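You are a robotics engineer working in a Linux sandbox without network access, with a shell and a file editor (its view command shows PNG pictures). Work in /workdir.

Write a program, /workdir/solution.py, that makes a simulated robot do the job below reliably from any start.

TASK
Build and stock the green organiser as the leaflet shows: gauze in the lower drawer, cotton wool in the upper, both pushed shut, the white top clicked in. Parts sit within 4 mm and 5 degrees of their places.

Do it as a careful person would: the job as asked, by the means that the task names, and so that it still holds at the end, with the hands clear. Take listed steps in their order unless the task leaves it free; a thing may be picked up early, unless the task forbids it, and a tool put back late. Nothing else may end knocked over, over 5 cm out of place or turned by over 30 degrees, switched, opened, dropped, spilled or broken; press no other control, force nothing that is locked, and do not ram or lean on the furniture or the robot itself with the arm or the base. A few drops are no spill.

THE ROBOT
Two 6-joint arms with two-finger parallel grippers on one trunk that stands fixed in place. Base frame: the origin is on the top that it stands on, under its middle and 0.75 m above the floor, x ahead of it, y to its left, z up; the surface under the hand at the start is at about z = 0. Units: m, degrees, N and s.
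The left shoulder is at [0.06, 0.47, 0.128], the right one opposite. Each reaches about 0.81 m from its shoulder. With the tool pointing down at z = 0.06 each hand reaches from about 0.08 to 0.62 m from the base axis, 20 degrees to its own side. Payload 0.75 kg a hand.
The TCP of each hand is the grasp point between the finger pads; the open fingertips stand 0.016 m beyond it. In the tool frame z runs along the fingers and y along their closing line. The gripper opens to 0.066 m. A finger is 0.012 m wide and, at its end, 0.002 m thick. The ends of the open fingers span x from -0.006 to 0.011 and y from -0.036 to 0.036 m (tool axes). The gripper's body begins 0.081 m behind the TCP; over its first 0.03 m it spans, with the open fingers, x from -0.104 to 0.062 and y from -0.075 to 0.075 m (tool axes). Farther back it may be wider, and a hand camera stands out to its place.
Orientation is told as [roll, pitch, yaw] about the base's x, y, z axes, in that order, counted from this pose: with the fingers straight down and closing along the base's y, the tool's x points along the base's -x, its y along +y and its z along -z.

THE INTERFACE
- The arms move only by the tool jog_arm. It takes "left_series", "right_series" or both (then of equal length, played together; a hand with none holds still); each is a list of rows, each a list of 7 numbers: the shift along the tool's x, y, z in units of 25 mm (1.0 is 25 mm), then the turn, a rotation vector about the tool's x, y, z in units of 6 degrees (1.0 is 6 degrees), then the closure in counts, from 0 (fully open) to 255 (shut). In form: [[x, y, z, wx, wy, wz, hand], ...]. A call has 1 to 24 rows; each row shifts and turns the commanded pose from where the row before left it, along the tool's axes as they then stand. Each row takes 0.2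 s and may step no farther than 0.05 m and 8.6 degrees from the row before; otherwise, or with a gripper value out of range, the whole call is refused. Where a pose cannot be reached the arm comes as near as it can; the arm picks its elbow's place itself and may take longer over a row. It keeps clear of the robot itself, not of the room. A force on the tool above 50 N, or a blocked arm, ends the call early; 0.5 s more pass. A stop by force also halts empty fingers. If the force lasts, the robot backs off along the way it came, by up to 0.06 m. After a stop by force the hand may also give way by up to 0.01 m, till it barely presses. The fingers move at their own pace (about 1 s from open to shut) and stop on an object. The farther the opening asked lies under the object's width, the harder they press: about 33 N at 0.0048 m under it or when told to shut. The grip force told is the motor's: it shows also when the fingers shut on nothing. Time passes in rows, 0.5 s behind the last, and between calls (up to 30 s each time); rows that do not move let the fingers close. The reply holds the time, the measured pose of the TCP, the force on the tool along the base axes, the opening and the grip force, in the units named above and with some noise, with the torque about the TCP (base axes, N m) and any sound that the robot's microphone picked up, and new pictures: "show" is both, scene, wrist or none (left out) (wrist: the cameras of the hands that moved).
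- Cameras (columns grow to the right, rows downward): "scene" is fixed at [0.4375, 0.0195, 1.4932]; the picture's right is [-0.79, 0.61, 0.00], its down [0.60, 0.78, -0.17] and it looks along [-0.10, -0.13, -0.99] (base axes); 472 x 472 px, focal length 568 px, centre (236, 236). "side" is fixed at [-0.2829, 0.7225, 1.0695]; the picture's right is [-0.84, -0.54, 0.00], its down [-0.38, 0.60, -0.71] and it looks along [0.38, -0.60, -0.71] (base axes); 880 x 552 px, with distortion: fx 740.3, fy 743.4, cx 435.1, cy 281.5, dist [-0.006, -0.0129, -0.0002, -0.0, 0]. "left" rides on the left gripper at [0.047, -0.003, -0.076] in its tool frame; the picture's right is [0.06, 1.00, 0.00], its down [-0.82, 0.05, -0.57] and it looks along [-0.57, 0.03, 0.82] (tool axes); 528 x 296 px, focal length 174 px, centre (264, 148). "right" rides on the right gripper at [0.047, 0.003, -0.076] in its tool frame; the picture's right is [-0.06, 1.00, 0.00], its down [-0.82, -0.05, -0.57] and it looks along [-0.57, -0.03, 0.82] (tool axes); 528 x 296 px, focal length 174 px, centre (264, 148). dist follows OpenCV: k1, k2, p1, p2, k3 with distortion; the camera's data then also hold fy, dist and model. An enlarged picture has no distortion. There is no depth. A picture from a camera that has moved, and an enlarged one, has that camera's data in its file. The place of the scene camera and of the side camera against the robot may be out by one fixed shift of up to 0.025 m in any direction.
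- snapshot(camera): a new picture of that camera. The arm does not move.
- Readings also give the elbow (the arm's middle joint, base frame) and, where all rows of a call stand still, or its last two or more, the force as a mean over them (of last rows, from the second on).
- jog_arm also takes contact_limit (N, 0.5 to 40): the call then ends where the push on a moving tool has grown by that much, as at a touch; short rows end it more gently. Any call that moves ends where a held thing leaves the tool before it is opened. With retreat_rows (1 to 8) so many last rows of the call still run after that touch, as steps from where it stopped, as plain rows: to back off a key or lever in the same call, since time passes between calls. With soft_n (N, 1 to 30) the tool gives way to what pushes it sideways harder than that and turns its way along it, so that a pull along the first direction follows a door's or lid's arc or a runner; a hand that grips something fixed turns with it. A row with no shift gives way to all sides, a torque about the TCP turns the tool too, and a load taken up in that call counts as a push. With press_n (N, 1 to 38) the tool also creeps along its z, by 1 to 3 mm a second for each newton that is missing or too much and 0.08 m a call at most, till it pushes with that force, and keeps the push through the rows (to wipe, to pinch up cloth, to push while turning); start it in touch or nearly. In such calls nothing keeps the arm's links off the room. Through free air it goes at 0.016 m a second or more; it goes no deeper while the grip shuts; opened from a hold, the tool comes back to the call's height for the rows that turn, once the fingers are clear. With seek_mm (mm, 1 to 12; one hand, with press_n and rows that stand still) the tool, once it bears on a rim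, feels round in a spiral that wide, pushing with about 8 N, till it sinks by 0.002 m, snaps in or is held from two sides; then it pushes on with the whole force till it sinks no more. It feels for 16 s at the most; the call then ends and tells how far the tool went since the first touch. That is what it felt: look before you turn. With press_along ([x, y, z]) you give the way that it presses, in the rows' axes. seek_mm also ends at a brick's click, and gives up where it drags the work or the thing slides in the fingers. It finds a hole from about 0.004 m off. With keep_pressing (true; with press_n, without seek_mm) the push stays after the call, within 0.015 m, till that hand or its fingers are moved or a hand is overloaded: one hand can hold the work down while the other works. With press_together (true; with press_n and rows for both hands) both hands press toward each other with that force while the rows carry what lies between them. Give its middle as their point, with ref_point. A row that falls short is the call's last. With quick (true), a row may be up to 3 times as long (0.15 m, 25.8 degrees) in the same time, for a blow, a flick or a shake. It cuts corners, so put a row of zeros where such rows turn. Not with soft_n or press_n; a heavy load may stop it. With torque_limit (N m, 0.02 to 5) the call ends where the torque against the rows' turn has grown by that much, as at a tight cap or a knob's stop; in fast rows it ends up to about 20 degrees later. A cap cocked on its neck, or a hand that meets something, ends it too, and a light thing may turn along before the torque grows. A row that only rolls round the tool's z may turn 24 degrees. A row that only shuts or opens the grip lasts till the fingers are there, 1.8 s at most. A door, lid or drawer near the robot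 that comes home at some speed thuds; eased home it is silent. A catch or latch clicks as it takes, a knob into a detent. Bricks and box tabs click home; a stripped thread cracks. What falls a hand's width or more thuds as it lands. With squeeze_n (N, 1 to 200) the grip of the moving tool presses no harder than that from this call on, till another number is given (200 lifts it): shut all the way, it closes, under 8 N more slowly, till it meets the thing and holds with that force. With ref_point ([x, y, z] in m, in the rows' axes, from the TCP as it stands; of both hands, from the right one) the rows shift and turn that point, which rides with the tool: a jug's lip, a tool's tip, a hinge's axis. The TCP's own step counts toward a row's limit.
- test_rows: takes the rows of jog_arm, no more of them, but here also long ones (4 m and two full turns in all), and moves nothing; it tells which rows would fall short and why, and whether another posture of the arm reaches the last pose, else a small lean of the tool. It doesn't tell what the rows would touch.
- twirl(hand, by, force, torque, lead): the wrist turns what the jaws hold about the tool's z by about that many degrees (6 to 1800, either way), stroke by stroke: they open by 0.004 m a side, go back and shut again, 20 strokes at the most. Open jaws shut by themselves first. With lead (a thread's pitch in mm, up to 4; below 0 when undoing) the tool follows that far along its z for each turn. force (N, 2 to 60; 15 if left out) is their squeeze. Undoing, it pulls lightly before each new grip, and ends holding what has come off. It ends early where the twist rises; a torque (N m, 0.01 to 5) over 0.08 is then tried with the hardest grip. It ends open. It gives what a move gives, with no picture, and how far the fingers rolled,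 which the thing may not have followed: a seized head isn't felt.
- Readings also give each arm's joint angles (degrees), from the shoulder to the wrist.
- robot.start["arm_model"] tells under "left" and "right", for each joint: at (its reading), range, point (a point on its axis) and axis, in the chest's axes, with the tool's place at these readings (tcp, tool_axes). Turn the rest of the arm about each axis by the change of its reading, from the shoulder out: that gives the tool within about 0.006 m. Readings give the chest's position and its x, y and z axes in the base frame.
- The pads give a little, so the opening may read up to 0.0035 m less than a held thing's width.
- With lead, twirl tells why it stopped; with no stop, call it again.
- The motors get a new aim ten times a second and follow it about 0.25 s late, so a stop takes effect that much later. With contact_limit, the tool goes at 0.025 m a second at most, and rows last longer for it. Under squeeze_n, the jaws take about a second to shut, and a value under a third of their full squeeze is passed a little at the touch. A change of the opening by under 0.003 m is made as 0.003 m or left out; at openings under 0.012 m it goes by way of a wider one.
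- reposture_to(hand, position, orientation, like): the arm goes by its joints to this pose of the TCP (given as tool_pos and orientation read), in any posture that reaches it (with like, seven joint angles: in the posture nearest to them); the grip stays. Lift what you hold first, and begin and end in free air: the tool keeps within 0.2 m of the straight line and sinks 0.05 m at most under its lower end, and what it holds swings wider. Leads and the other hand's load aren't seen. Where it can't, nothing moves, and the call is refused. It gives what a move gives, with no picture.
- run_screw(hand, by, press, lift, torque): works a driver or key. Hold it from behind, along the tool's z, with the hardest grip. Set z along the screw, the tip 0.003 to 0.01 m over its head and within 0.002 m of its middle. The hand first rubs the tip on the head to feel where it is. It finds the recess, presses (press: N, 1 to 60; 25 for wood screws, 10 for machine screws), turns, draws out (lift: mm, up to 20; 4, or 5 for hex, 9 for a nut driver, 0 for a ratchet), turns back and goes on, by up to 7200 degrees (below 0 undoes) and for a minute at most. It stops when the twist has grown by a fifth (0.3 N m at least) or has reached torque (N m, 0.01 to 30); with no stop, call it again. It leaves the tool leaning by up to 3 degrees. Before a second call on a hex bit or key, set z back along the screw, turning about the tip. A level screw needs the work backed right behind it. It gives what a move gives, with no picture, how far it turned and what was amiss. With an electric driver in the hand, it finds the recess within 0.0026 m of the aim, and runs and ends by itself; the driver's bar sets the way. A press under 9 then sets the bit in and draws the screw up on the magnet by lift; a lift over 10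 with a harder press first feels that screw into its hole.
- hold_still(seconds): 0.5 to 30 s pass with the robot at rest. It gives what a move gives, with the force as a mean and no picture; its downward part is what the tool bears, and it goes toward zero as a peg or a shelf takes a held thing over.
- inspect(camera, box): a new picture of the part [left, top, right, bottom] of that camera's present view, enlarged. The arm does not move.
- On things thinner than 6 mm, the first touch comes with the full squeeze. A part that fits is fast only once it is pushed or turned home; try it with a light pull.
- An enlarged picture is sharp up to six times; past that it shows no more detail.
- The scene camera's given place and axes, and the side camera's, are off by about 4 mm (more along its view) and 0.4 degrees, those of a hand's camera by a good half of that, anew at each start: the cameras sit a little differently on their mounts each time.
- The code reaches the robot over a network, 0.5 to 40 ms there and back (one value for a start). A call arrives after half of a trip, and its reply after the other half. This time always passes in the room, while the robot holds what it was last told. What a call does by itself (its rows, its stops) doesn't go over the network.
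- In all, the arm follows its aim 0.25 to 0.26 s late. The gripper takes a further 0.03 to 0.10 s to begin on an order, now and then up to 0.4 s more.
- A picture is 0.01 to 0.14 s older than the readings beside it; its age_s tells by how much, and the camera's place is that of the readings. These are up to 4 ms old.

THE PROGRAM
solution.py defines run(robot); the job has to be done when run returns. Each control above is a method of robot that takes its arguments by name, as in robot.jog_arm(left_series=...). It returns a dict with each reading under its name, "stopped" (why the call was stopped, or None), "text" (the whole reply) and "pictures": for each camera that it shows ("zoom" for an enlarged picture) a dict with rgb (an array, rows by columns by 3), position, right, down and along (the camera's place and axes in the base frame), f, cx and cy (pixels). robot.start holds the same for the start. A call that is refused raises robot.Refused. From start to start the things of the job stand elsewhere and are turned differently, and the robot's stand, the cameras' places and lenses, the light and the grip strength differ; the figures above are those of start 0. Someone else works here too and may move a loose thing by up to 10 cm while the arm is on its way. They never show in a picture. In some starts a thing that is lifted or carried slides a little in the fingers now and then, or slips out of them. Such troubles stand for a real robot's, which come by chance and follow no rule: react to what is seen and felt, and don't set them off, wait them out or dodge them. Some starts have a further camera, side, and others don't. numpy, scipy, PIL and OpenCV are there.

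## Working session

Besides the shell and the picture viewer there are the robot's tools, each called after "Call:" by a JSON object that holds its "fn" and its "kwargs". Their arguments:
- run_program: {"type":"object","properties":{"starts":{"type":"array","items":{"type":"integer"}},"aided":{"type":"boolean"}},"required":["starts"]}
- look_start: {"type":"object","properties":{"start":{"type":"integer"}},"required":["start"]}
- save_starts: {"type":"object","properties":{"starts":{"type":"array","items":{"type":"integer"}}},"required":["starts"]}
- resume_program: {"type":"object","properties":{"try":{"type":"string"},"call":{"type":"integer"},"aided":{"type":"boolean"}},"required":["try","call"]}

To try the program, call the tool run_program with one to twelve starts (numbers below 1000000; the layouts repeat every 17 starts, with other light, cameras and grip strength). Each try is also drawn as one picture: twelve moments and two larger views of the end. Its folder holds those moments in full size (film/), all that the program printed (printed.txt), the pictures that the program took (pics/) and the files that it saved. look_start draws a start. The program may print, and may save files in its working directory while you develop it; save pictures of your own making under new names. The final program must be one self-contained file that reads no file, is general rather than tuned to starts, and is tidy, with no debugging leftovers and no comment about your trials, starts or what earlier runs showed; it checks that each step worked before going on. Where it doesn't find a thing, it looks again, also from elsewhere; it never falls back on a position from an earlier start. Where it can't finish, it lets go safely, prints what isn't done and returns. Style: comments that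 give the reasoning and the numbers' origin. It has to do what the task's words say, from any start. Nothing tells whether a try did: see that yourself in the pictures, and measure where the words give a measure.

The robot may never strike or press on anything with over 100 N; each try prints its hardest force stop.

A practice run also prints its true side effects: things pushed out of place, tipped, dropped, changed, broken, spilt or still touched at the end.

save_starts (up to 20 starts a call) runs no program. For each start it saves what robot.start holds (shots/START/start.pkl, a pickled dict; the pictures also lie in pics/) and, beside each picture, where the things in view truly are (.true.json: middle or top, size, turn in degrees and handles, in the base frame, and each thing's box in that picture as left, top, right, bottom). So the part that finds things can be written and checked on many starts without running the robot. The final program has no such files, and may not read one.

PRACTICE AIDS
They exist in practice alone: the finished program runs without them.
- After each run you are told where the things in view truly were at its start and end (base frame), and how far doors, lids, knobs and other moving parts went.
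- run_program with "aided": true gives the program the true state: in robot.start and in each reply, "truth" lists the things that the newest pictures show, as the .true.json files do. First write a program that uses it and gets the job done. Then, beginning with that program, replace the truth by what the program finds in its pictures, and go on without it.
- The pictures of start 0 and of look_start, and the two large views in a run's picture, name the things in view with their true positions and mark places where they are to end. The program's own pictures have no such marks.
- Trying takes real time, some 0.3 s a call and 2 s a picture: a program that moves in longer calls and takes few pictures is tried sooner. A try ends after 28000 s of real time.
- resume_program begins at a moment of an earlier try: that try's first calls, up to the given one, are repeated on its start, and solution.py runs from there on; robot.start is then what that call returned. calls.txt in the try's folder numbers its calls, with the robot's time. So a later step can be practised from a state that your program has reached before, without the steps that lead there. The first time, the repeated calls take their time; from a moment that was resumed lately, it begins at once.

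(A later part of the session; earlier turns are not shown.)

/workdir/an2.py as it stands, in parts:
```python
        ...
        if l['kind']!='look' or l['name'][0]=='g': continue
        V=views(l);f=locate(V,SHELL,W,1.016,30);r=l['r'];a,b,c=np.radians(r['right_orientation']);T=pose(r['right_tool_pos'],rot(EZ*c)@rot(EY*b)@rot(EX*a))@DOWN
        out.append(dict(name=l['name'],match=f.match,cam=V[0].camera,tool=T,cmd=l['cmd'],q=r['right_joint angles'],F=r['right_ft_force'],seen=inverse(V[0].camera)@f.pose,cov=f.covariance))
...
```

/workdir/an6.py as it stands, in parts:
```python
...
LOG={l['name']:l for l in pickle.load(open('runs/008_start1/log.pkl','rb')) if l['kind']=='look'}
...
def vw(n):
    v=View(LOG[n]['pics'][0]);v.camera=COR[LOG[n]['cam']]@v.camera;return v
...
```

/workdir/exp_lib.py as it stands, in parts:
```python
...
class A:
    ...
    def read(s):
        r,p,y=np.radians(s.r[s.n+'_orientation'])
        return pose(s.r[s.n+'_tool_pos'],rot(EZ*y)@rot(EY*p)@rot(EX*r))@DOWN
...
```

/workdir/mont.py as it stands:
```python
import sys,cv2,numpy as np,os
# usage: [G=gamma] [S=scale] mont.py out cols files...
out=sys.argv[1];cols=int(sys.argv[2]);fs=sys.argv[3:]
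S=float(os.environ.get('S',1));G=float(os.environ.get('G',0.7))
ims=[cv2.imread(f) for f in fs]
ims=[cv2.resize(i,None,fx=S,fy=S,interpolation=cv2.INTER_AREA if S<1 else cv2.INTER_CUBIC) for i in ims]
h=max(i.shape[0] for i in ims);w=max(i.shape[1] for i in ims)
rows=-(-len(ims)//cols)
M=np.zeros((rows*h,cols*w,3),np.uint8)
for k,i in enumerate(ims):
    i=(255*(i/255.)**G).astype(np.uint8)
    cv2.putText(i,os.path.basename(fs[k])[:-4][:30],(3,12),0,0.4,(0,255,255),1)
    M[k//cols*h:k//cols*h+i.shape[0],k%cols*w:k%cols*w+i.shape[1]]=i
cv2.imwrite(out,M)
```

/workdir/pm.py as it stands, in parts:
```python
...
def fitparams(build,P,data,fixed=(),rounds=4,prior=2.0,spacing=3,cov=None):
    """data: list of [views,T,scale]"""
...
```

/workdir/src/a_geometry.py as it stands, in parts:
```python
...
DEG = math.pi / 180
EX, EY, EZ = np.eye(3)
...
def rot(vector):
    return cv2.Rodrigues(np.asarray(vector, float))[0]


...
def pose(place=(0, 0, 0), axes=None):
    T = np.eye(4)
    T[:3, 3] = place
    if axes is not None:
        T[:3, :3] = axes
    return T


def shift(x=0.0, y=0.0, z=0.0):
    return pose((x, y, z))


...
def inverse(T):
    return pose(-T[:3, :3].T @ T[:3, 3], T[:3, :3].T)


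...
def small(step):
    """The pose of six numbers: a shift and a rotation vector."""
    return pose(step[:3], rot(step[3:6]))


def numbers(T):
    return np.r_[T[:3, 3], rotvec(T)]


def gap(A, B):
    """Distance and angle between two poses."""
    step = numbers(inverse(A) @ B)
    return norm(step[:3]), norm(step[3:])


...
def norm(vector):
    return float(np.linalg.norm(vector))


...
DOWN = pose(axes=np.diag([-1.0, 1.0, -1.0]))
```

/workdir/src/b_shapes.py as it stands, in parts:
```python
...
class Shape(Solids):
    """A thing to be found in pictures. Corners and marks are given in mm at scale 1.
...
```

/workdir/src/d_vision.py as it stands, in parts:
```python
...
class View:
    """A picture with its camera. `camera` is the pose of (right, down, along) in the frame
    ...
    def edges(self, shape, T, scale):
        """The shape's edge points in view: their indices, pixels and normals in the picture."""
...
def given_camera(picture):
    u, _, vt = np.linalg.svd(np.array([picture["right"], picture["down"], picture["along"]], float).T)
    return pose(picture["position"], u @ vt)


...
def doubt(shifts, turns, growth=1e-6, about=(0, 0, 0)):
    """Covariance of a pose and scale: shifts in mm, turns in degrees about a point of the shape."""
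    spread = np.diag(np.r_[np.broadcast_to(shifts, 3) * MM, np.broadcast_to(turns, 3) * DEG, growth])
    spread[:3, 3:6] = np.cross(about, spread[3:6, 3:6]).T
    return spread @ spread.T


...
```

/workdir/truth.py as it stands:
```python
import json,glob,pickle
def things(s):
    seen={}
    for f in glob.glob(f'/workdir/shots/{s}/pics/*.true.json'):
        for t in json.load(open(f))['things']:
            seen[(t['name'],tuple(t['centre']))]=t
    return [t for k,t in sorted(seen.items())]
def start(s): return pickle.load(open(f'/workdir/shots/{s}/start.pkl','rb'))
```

View /workdir/v/a.png

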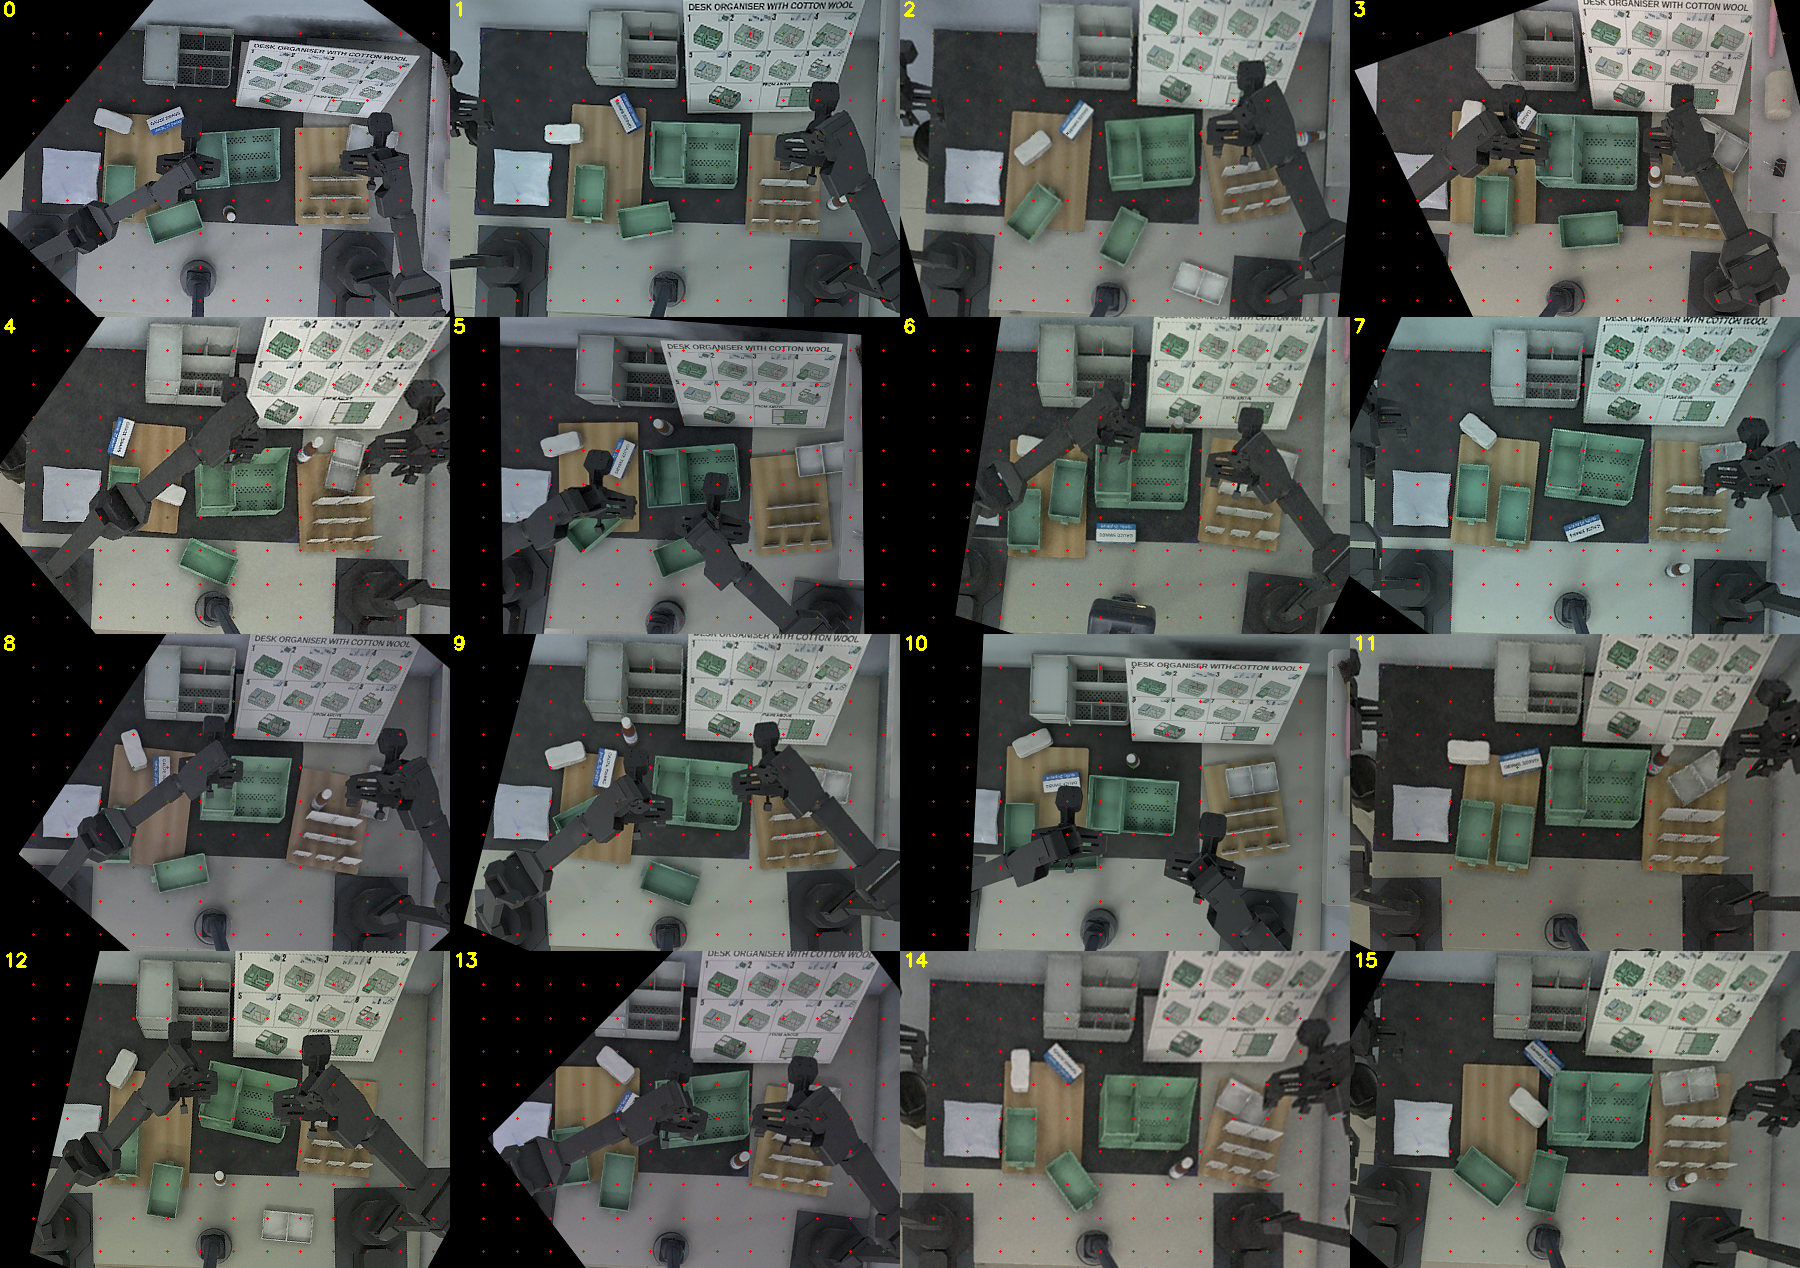

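```bash
cd /workdir && cat > src/e_body.py <<'EOF'


# --------------------------------------------------------------------------------------
# The robot's body. Joints: waist, shoulder, elbow, forearm roll, wrist pitch, wrist spin.
# --------------------------------------------------------------------------------------

def hinge(axis, angles, offset=(0, 0, 0)):
    """Poses shifted by `offset` and then turned about y or z by each of the angles."""
    i, j = {"y": (2, 0), "z": (0, 1)}[axis]
    T = np.tile(pose(offset), (*np.shape(angles), 1, 1))
    T[..., i, i] = T[..., j, j] = np.cos(angles)
    T[..., j, i] = np.sin(angles)
    T[..., i, j] = -T[..., j, i]
    return T


class Chain:
    """An arm's kinematics, with the lengths taken from the robot's own description.
    Its methods work on single poses and on arrays of them."""

    def __init__(self, model, chest):
        points = np.array(model["point"])
        self.shoulder = points[1] + chest
        upper = points[3] - points[1]
        ahead = np.cross(model["axis"][1], EZ)
        self.upper = norm(upper)
        self.crank = math.atan2(upper @ ahead, upper[2]) - model["at"][1] * DEG   # the upper arm is L-shaped
        self.fore = norm(points[5] - points[3])
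        self.hand = norm(model["tcp"] - points[5])

    def frames(self, q):
        """Poses of the upper arm, the forearm and the tool; z runs along each."""
        q = np.moveaxis(np.asarray(q, float), -1, 0)
        upper = hinge("z", q[0], self.shoulder) @ hinge("y", q[1])
        fore = upper @ hinge("y", q[2], self.upper * np.array([math.sin(self.crank), 0, math.cos(self.crank)]))
        tool = fore @ hinge("z", q[3], self.fore * EZ) @ hinge("y", q[4]) @ hinge("z", q[5], self.hand * EZ)
        return upper, fore, tool

    def tool(self, q):
        return self.frames(q)[2]

    def joints(self, T):
        """The elbow-up solution for a tool pose. Out of reach, the elbow comes out straight."""
        x, y, z = np.moveaxis(T[..., :3, 3] - self.hand * T[..., :3, 2] - self.shoulder, -1, 0)
        out = np.hypot(x, y)
        cosine = (out ** 2 + z ** 2 - self.upper ** 2 - self.fore ** 2) / (2 * self.upper * self.fore)
        bend = np.arccos(np.clip(cosine, -1, 1))
        lean = np.arctan2(out, z) - np.arctan2(self.fore * np.sin(bend), self.upper + self.fore * np.cos(bend))
        waist = np.arctan2(y, x)
        rest = np.swapaxes(hinge("z", waist) @ hinge("y", lean + bend), -1, -2) @ T
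        return np.stack([waist, lean - self.crank, bend + self.crank, np.arctan2(rest[..., 1, 2], rest[..., 0, 2]),
                         np.arccos(np.clip(rest[..., 2, 2], -1, 1)), np.arctan2(rest[..., 2, 1], -rest[..., 2, 0])], -1)
EOF
cat > dev.py <<'EOF'
import pickle,sys,time,glob,json,os
for f in sorted(glob.glob('/workdir/src/[a-z]_*.py')): exec(compile(open(f).read(),f,'exec'))
np.set_printoptions(precision=2,suppress=True,linewidth=200)
U6=np.array([1e3,1e3,1e3,1/DEG,1/DEG,1/DEG])
def draw(view,items,S=2,G=0.7,r=5):
    im=(255*(np.clip(view.rgb[:,:,::-1],0,255)/255)**G).astype('u1');im=cv2.resize(im,None,fx=S,fy=S,interpolation=cv2.INTER_CUBIC)
    for k,(shape,T,s) in enumerate(items):
        i,px,n=view.edges(shape,T,s)
        for p in px: cv2.circle(im,tuple(np.round(((p+.5)*S-.5)*8).astype(int)),r,[(0,0,255),(255,0,255),(0,200,255),(255,80,0)][k%4],-1,cv2.LINE_AA,3)
    return im
def tile(ims,cols,out):
    h=max(i.shape[0] for i in ims);w=max(i.shape[1] for i in ims);M=np.zeros((-(-len(ims)//cols)*h,cols*w,3),'u1')
    for k,i in enumerate(ims): M[k//cols*h:k//cols*h+i.shape[0],k%cols*w:k%cols*w+i.shape[1]]=i
    cv2.imwrite(out,M)
def read_pose(r,n):
    a,b,c=np.radians(r[n+'_orientation']);return pose(r[n+'_tool_pos'],rot(EZ*c)@rot(EY*b)@rot(EX*a))@DOWN
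EOF
cat > an10.py <<'EOF'
from an6 import *
import truth
for s in (0,1,2,3,20):
  st=truth.start(s)
  for n in('left','right'):
    ch=Chain(st['arm_model'][n],st['chest position']);q=ch.joints(read_pose(st,n));print(ch.shoulder*1e3,np.array([ch.upper,ch.fore,ch.hand])*1e3,round(ch.crank/DEG,2),q/DEG,st[n+'_joint angles'],gap(ch.tool(q),read_pose(st,n)))
ch=Chain(truth.start(1)['arm_model']['right'],[0,0,.128])
q=ch.joints(read_pose(LOG['arm']['r'],'right'))+np.radians([1.1,1,-.8,-3.4,.5,1.5]);Fr=ch.frames(q)
UP=Shape([box((-20,20),(-52,52),(-20,60)),box((-10,10),(-20,20),(60,270)),box((-15,72),(-48,48),(280,320))],'x')
FO=Shape([box((-18,18),(-55,55),(-15,50)),box((-12,12),(-22,22),(50,200)),box((-30,30),(-30,30),(200,315))],'x')
HA=Shape([box((-38,20),(-76,76),(-108,-78)),box((37,62),(-14,14),(-98,-72)),box((-118,-62),(-27,27),(-145,-95)),box((-42,8),(-30,30),(-135,-108)),box((-30,30),(-25,25),(-215,-135))],'x')
tile([draw(vw(n),[(UP,Fr[0],1),(FO,Fr[1],1),(HA,Fr[2],1)],S,.55) for n,S in(('side_shelf',1),('arm',1),('arm2',1.6),('g1',1.6))],2,'v/a.png')
EOF
python3 an10.py
```

```text
scene 0.8128548568595124 [10.59  7.12 12.16 -0.31 -0.22  0.29]
side 0.7102111843015652 [12.48 -1.17  7.67  0.03  0.18  0.03]
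[ 59.9 470.  128. ] [305.83 300.05 199.73] 11.22 [-55.64  41.28  24.64   0.11 115.11 -55.39] [55.6, 41.5, 0.0, 24.2, 0.0, 115.3, 55.3] (1.195827321860277e-16, 3.1107747664642605e-16)
[  59.9 -470.   128. ] [305.9  300.03 199.83] 11.23 [ 16.69  -2.39  83.03  -0.16 100.25  16.56] [16.6, -2.4, 0.0, 83.0, -0.1, 100.3, 16.5] (1.2412670766236366e-16, 2.3388328603758324e-16)
[ 60.  469.9 128.1] [305.93 300.01 199.73] 11.23 [ 0.22 -3.88 99.47  0.   85.31  0.22] [-0.2, -3.9, 0.0, 99.4, 0.0, 85.4, -0.2] (2.7755575615628914e-17, 3.730227007326471e-17)
[  60.  -470.1  128.1] [305.84 299.98 199.74] 11.23 [ 36.09 -10.27  78.08   0.11 113.35  35.92] [36.1, -10.3, 0.0, 78.1, 0.1, 113.4, 36.0] (1.3597399555105182e-16, 5.0756602625515855e-17)
[ 60.1 470.1 128.1] [305.92 300.07 199.72] 11.21 [-0.05 -3.85 99.36  0.2  85.29  0.13] [0.0, -3.9, 0.0, 99.3, -0.2, 85.4, -0.2] (1.0007415106216802e-16, 9.289598151683982e-17)
[  60.1 -469.9  128.1] [305.92 299.9  199.72] 11.24 [ 37.22  -3.91  73.38  -0.12 111.37  37.18] [37.2, -3.9, 0.0, 73.4, -0.1, 111.3, 37.1] (5.551115123125783e-17, 2.6825668970292997e-16)
[ 60.  469.8 128. ] [305.86 300.03 199.73] 11.23 [-54.55  31.61  41.59  -0.02 107.8  -54.16] [54.6, 31.8, 0.0, 41.3, 0.0, 108.0, 54.2] (1.0385185452638061e-16, 1.9783803139362678e-16)
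[  60.  -470.2  128. ] [305.85 300.02 199.72] 11.21 [31.67 -0.93 88.47 -0.11 93.23 31.56] [31.6, -1.0, 0.0, 88.6, -0.1, 93.1, 31.5] (7.850462293418876e-17, 1.7967955653518796e-16)
[ 60.3 470.  128.2] [305.82 300.05 199.74] 11.22 [-55.12  35.49  34.85   0.03 110.74 -54.71] [55.1, 35.7, 0.0, 34.5, 0.0, 111.0, 54.7] (9.309503074677274e-17, 1.8471869899638442e-16)
[  60.3 -470.   128.2] [305.89 299.93 199.72] 11.24 [ 36.46  -7.8   75.68   0.04 112.84  36.77] [36.4, -7.7, 0.0, 75.5, 0.1, 113.0, 36.7] (1.2412670766236366e-16, 1.7623844927227832e-16)
```

View /workdir/v/a.png

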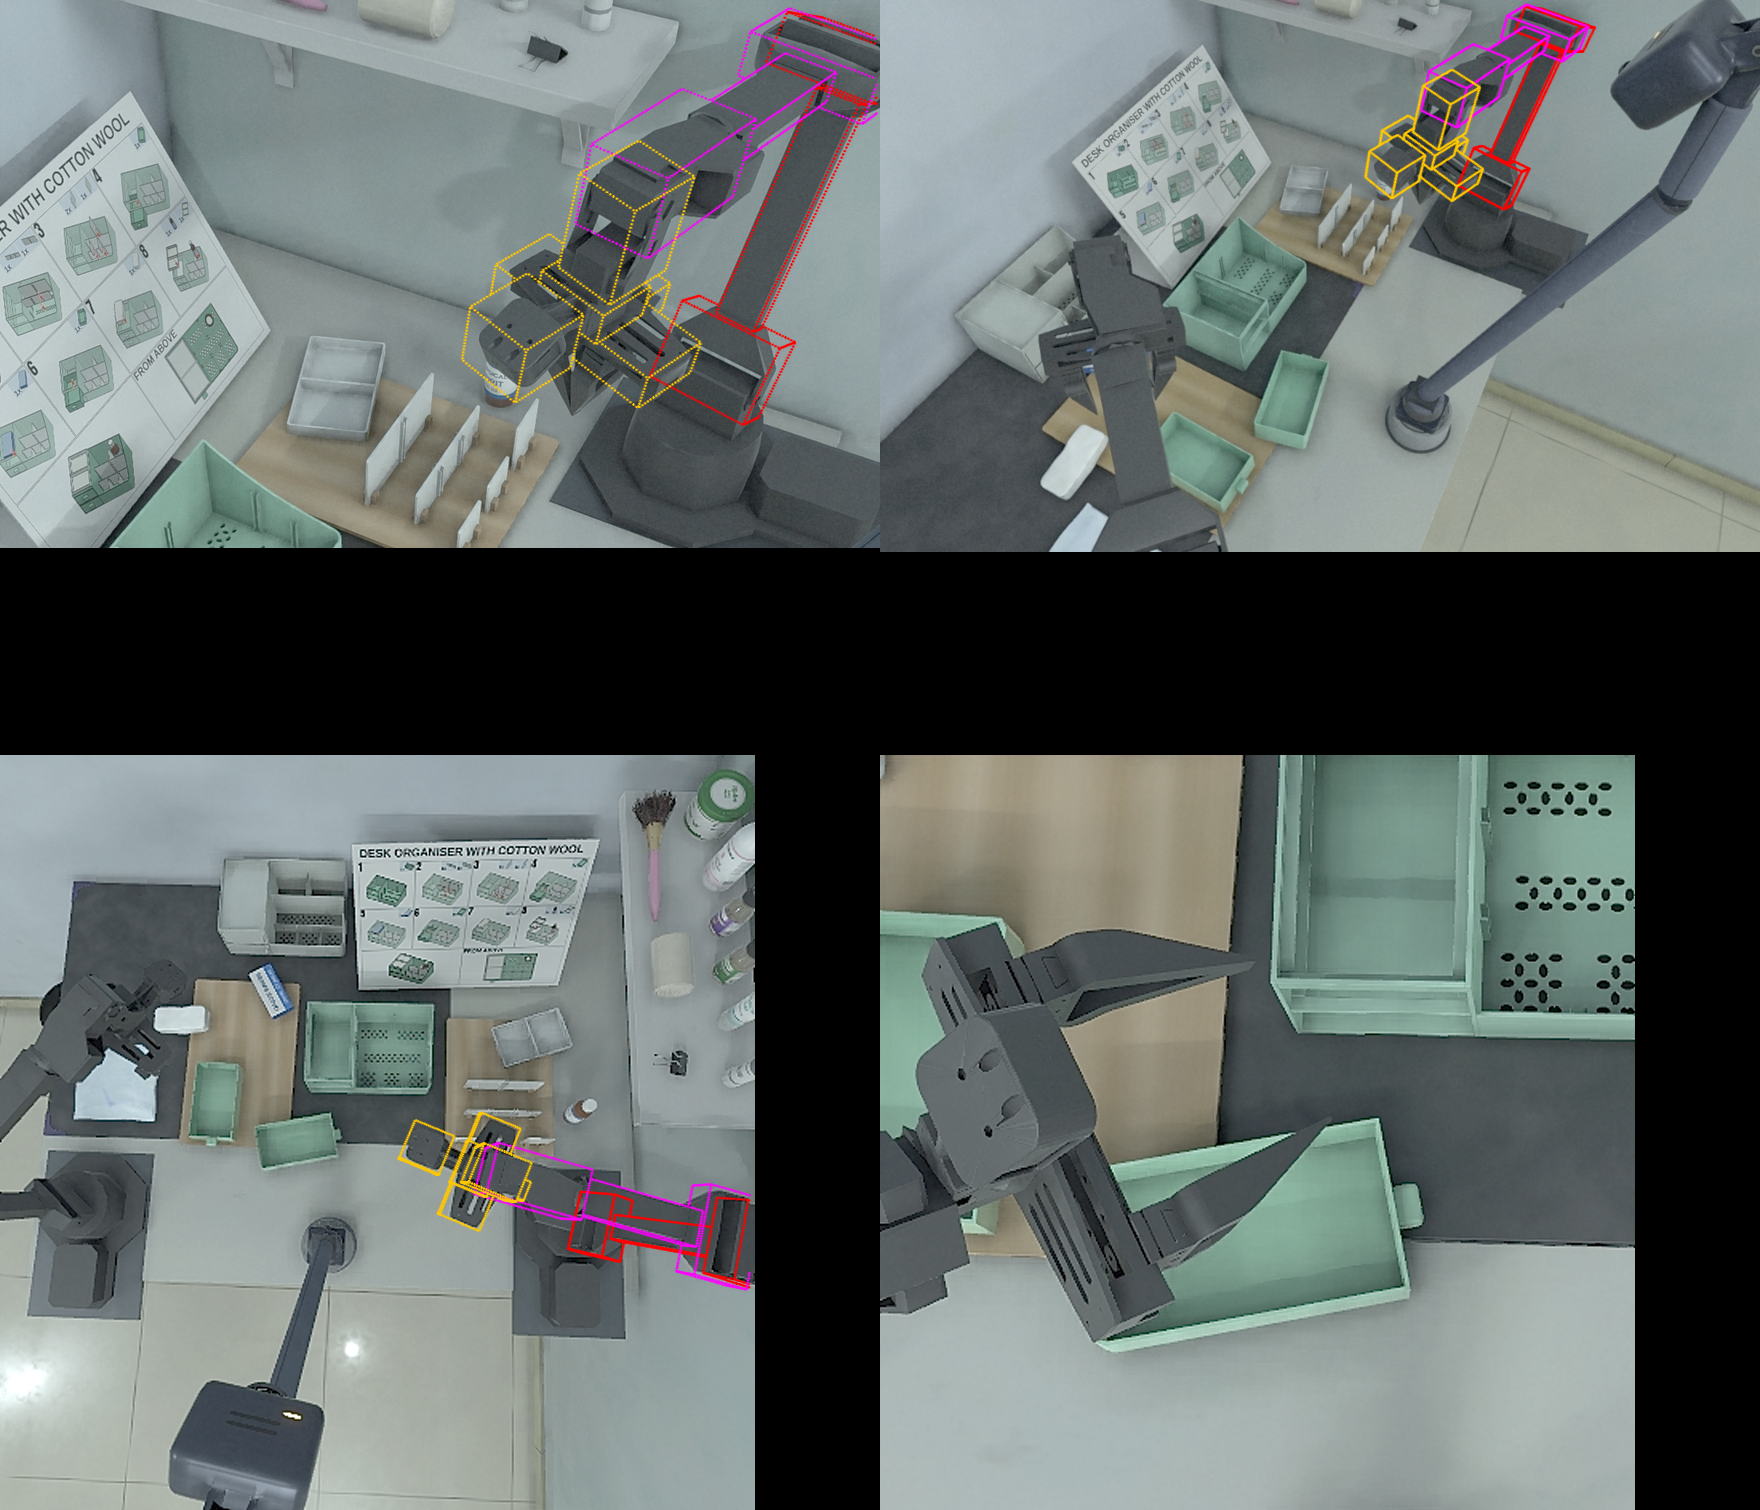

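```bash
cd /workdir && G=0.5 S=1.7 python3 mont.py v/a.png 2 runs/008_start1/w0_0.png runs/008_start1/d0_0.png runs/008_start1/d0_1.png runs/009_start18/g120_0.png runs/009_start18/g220_0.png runs/008_start1/closed_1.png;  G=0.55 python3 mont.py v/b.png 4 runs/008_start1/g[1-4].png
```

```text
(no output)
```

View /workdir/v/a.png

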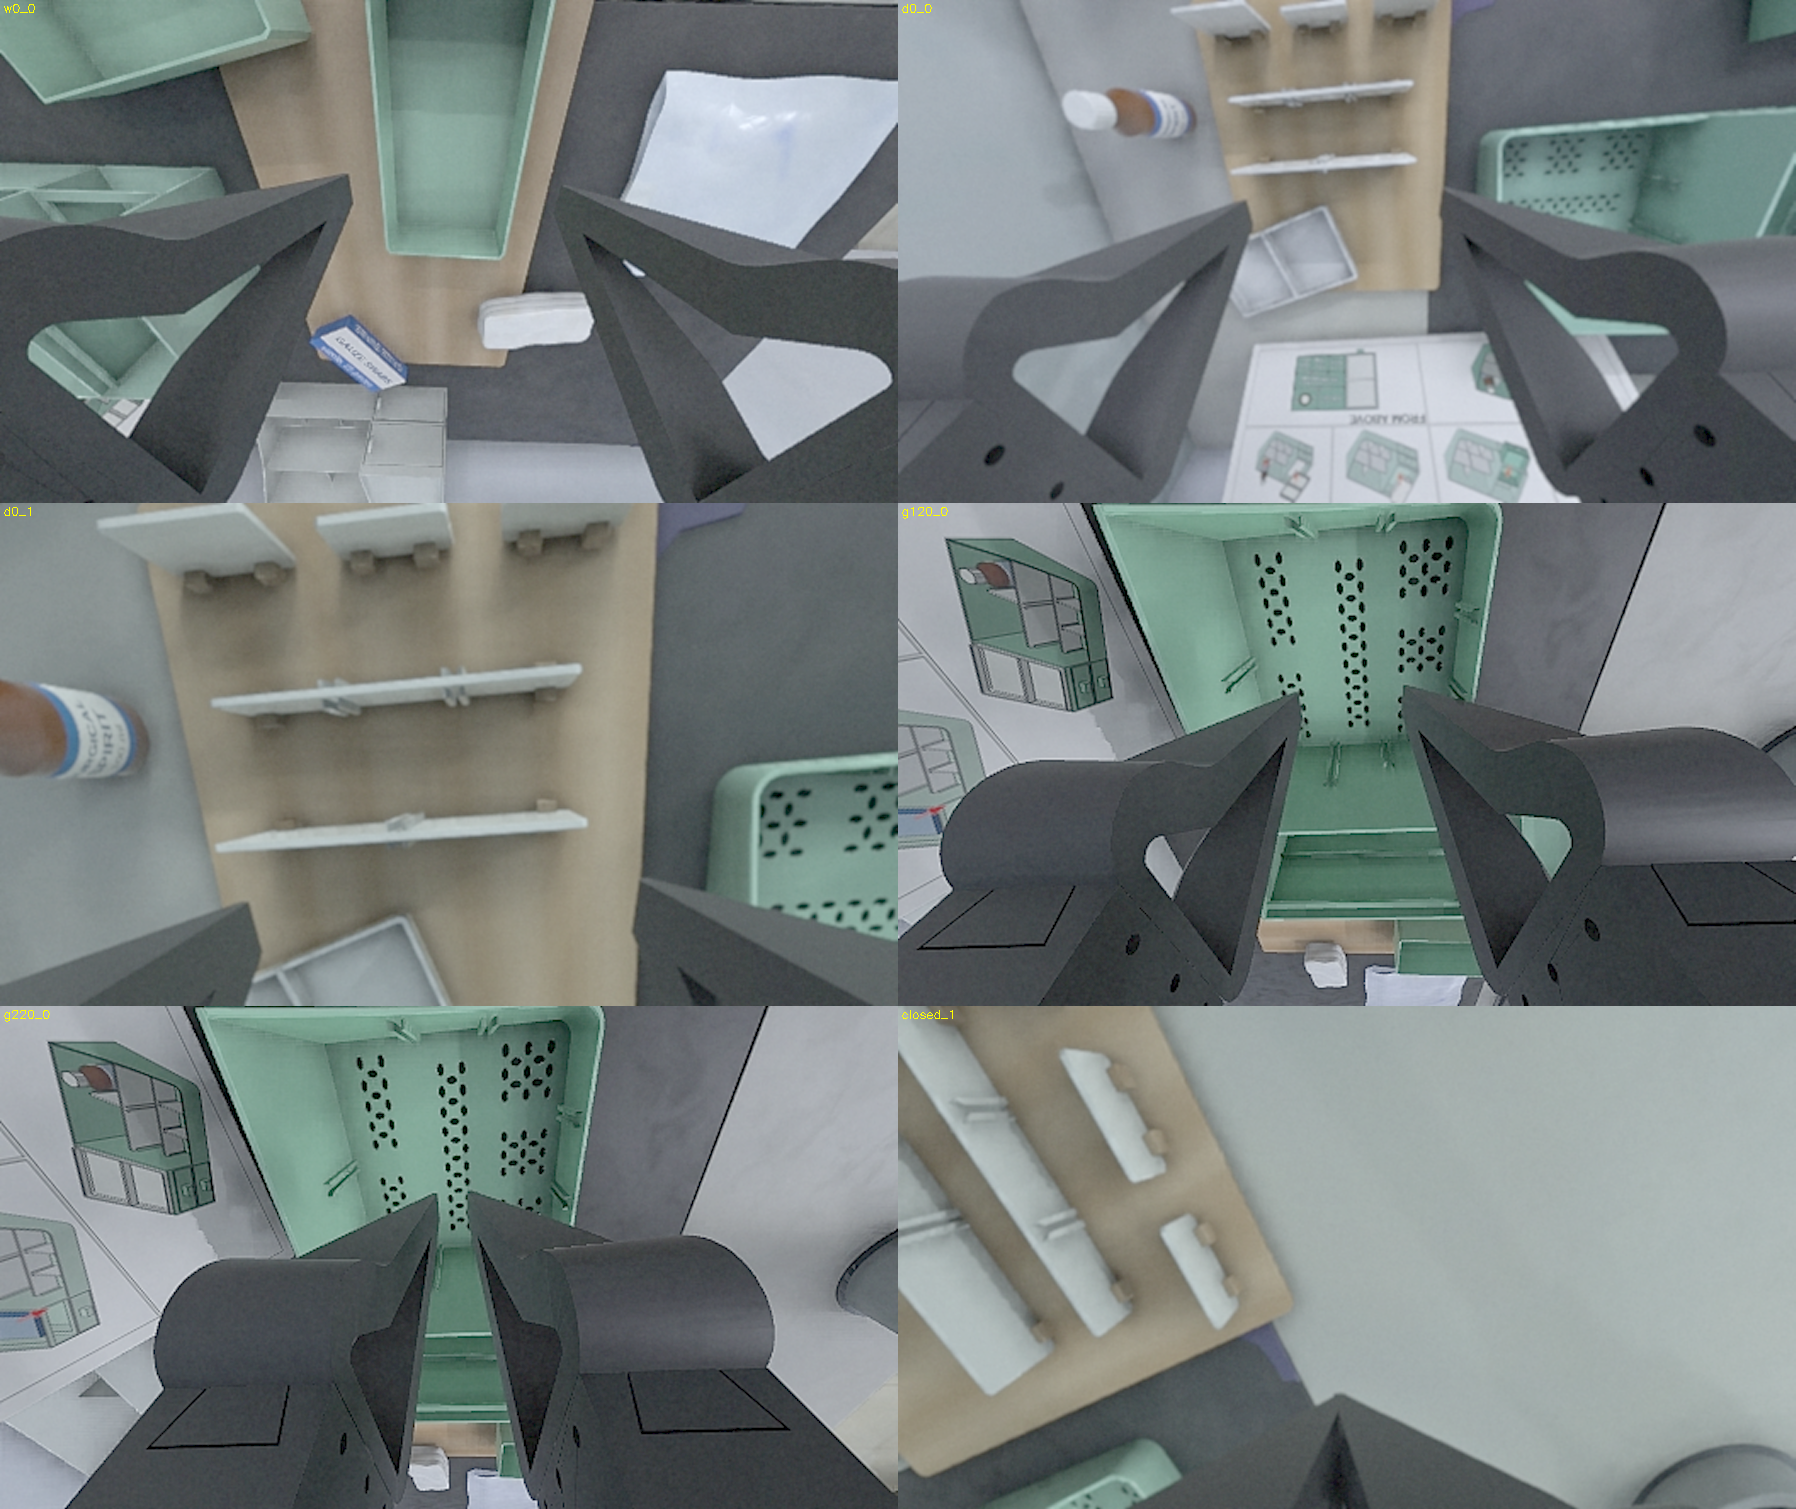

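View /workdir/v/b.png

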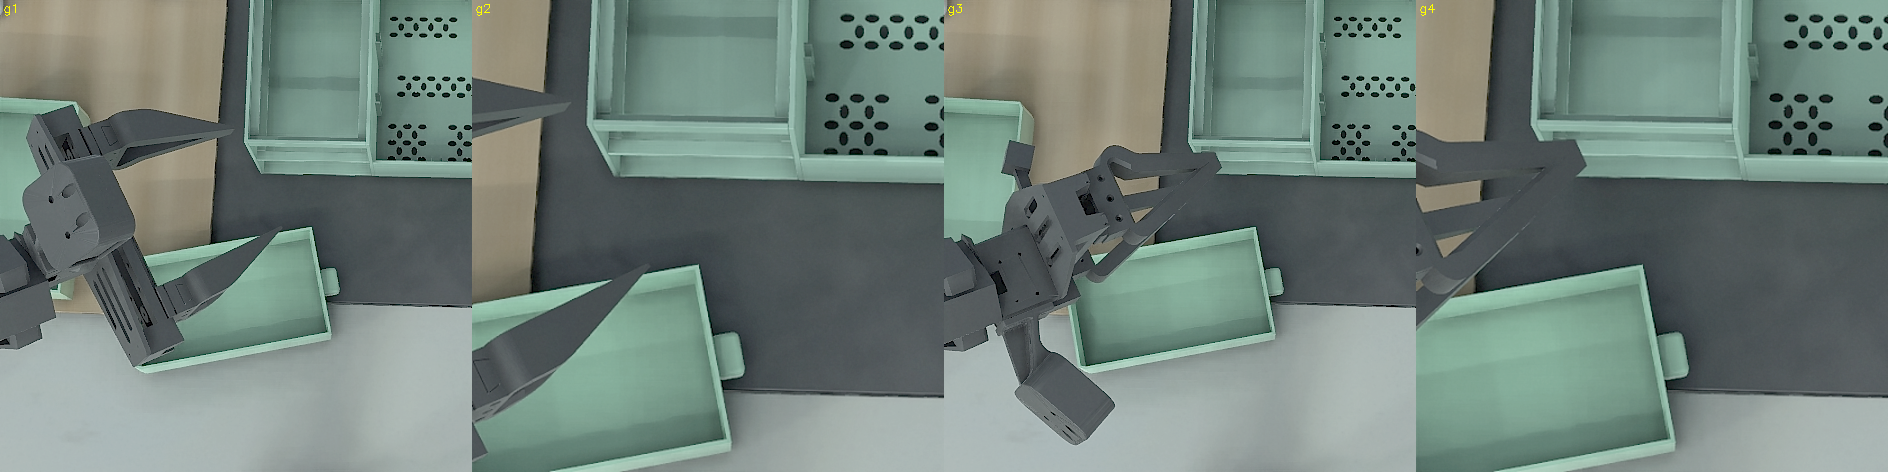

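```bash
cd /workdir && cat > an11.py <<'EOF'
from pm import *
LOG={l['name']:l for l in pickle.load(open('runs/009_start18/log.pkl','rb')) if l['kind']=='look'}
names=['c03','c08','c20','f00','g060','g120','g180','g220']
Ms=[inverse(read_pose(l['r'],'right'))@given_camera(l['pics'][0]) for l in LOG.values()]
M=Ms[0]@small(np.mean([numbers(inverse(Ms[0])@m) for m in Ms],0));print(M*[1,1,1,1000])
M=M@small(np.array([-2.97,1.54,-4.53,-.36,-.03,.12])/U6);print(M*[1,1,1,1000])
V=[];Wd=[]
for k,n in enumerate(names):
    l=LOG[n];V.append(View(l['pics'][0],shift(0,k*1.,0)@M));Wd.append(l['r']['right_gripper_width']*500)
def finger(p):
    return [np.vstack([box((-6,p['x1']),(p['y0'],p['t0']),(p['z0'],)),[(p['x2'],p['yi'],-40),(p['x3'],p['t1'],-40),(-22,0,-40),(-22,20,-40)]]),
            np.array([(x,y,z) for x,z in((p['xa'],-40),(p['xb'],-48),(p['xc'],-55),(p['xd'],-60),(p['xe'],-65),(10,-40),(10,-65)) for y in(p['yi']+.01,p['t2'])])]
def build(p):
    return [(c+(0,w,0))*(1,s,1)+(0,1000*k,0) for k,w in enumerate(Wd) for s in(-1,1) for c in finger(p)],[]
P=dict(x1=6,y0=0,t0=2.2,z0=16,x2=31,x3=31.1,yi=0.5,t1=21,xa=31,xb=35,xc=36,xd=35,xe=31,t2=22)
data=[[V,np.eye(4),1.]]
sh=Shape(build(P)[0],'x',[],1.5)
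if len(sys.argv)>1:
    P,sh=fitparams(build,P,data,fixed=('x1','z0'),rounds=6,prior=3,spacing=1.5,cov=doubt(3,1e-5));print(numbers(data[0][1])*U6)
tile([draw(V[i],[(sh,data[0][1],1)],1.7,.5,9) for i in(1,4,5,7)],2,'v/a.png')
EOF
python3 an11.py
```

```text
[[  -0.06   -0.82   -0.57   46.42]
 [   1.     -0.05   -0.03    4.26]
 [  -0.     -0.57    0.82  -75.69]
 [   0.      0.      0.   1000.  ]]
[[  -0.06   -0.81   -0.58   47.93]
 [   1.     -0.05   -0.03    1.37]
 [  -0.     -0.58    0.82  -80.28]
 [   0.      0.      0.   1000.  ]]
```

View /workdir/v/a.png

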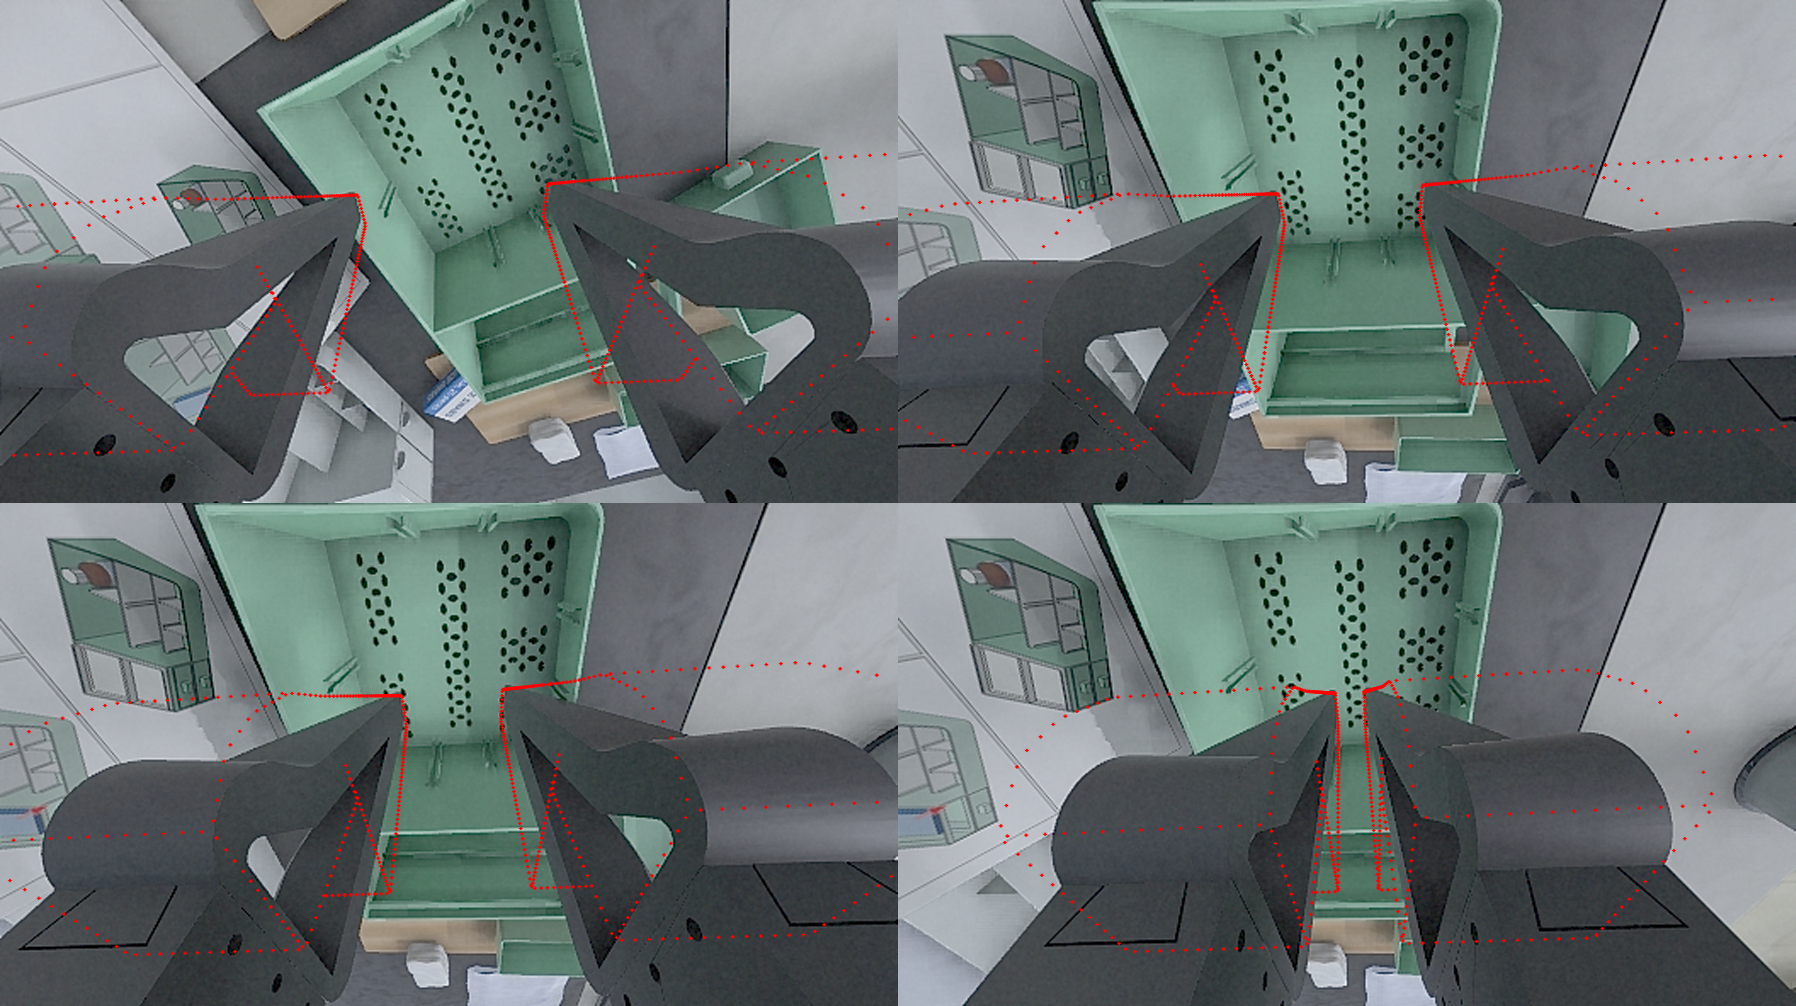

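```bash
cd /workdir && sed -i "s/(-22,0,-40),(-22,20,-40)/(-22,p['yj'],-40),(-22,20,-40)/; s/^P=dict.*/P=dict(x1=6,y0=0,t0=2.2,z0=16,x2=25,x3=25.1,yi=2.2,yj=2.2,t1=20,xa=26,xb=31,xc=33.5,xd=33,xe=29,t2=21)/" an11.py && python3 an11.py fit
```

```text
[[  -0.06   -0.82   -0.57   46.42]
 [   1.     -0.05   -0.03    4.26]
 [  -0.     -0.57    0.82  -75.69]
 [   0.      0.      0.   1000.  ]]
[[  -0.06   -0.81   -0.58   47.93]
 [   1.     -0.05   -0.03    1.37]
 [  -0.     -0.58    0.82  -80.28]
 [   0.      0.      0.   1000.  ]]
y0=-7.45(0.06) t0=-6.97(0.26) x2=24.19(0.05) x3=17.35(0.29) yi=1.42(0.03) yj=4.33(0.04) t1=26.59(0.82) xa=25.33(0.11) xb=29.95(0.08) xc=33.80(0.06) xd=33.55(0.05) xe=29.52(0.05) t2=19.84(0.07)
match [0.32]
[ 3.16  0.66  0.64  0.    2.31 -0.  ]
```

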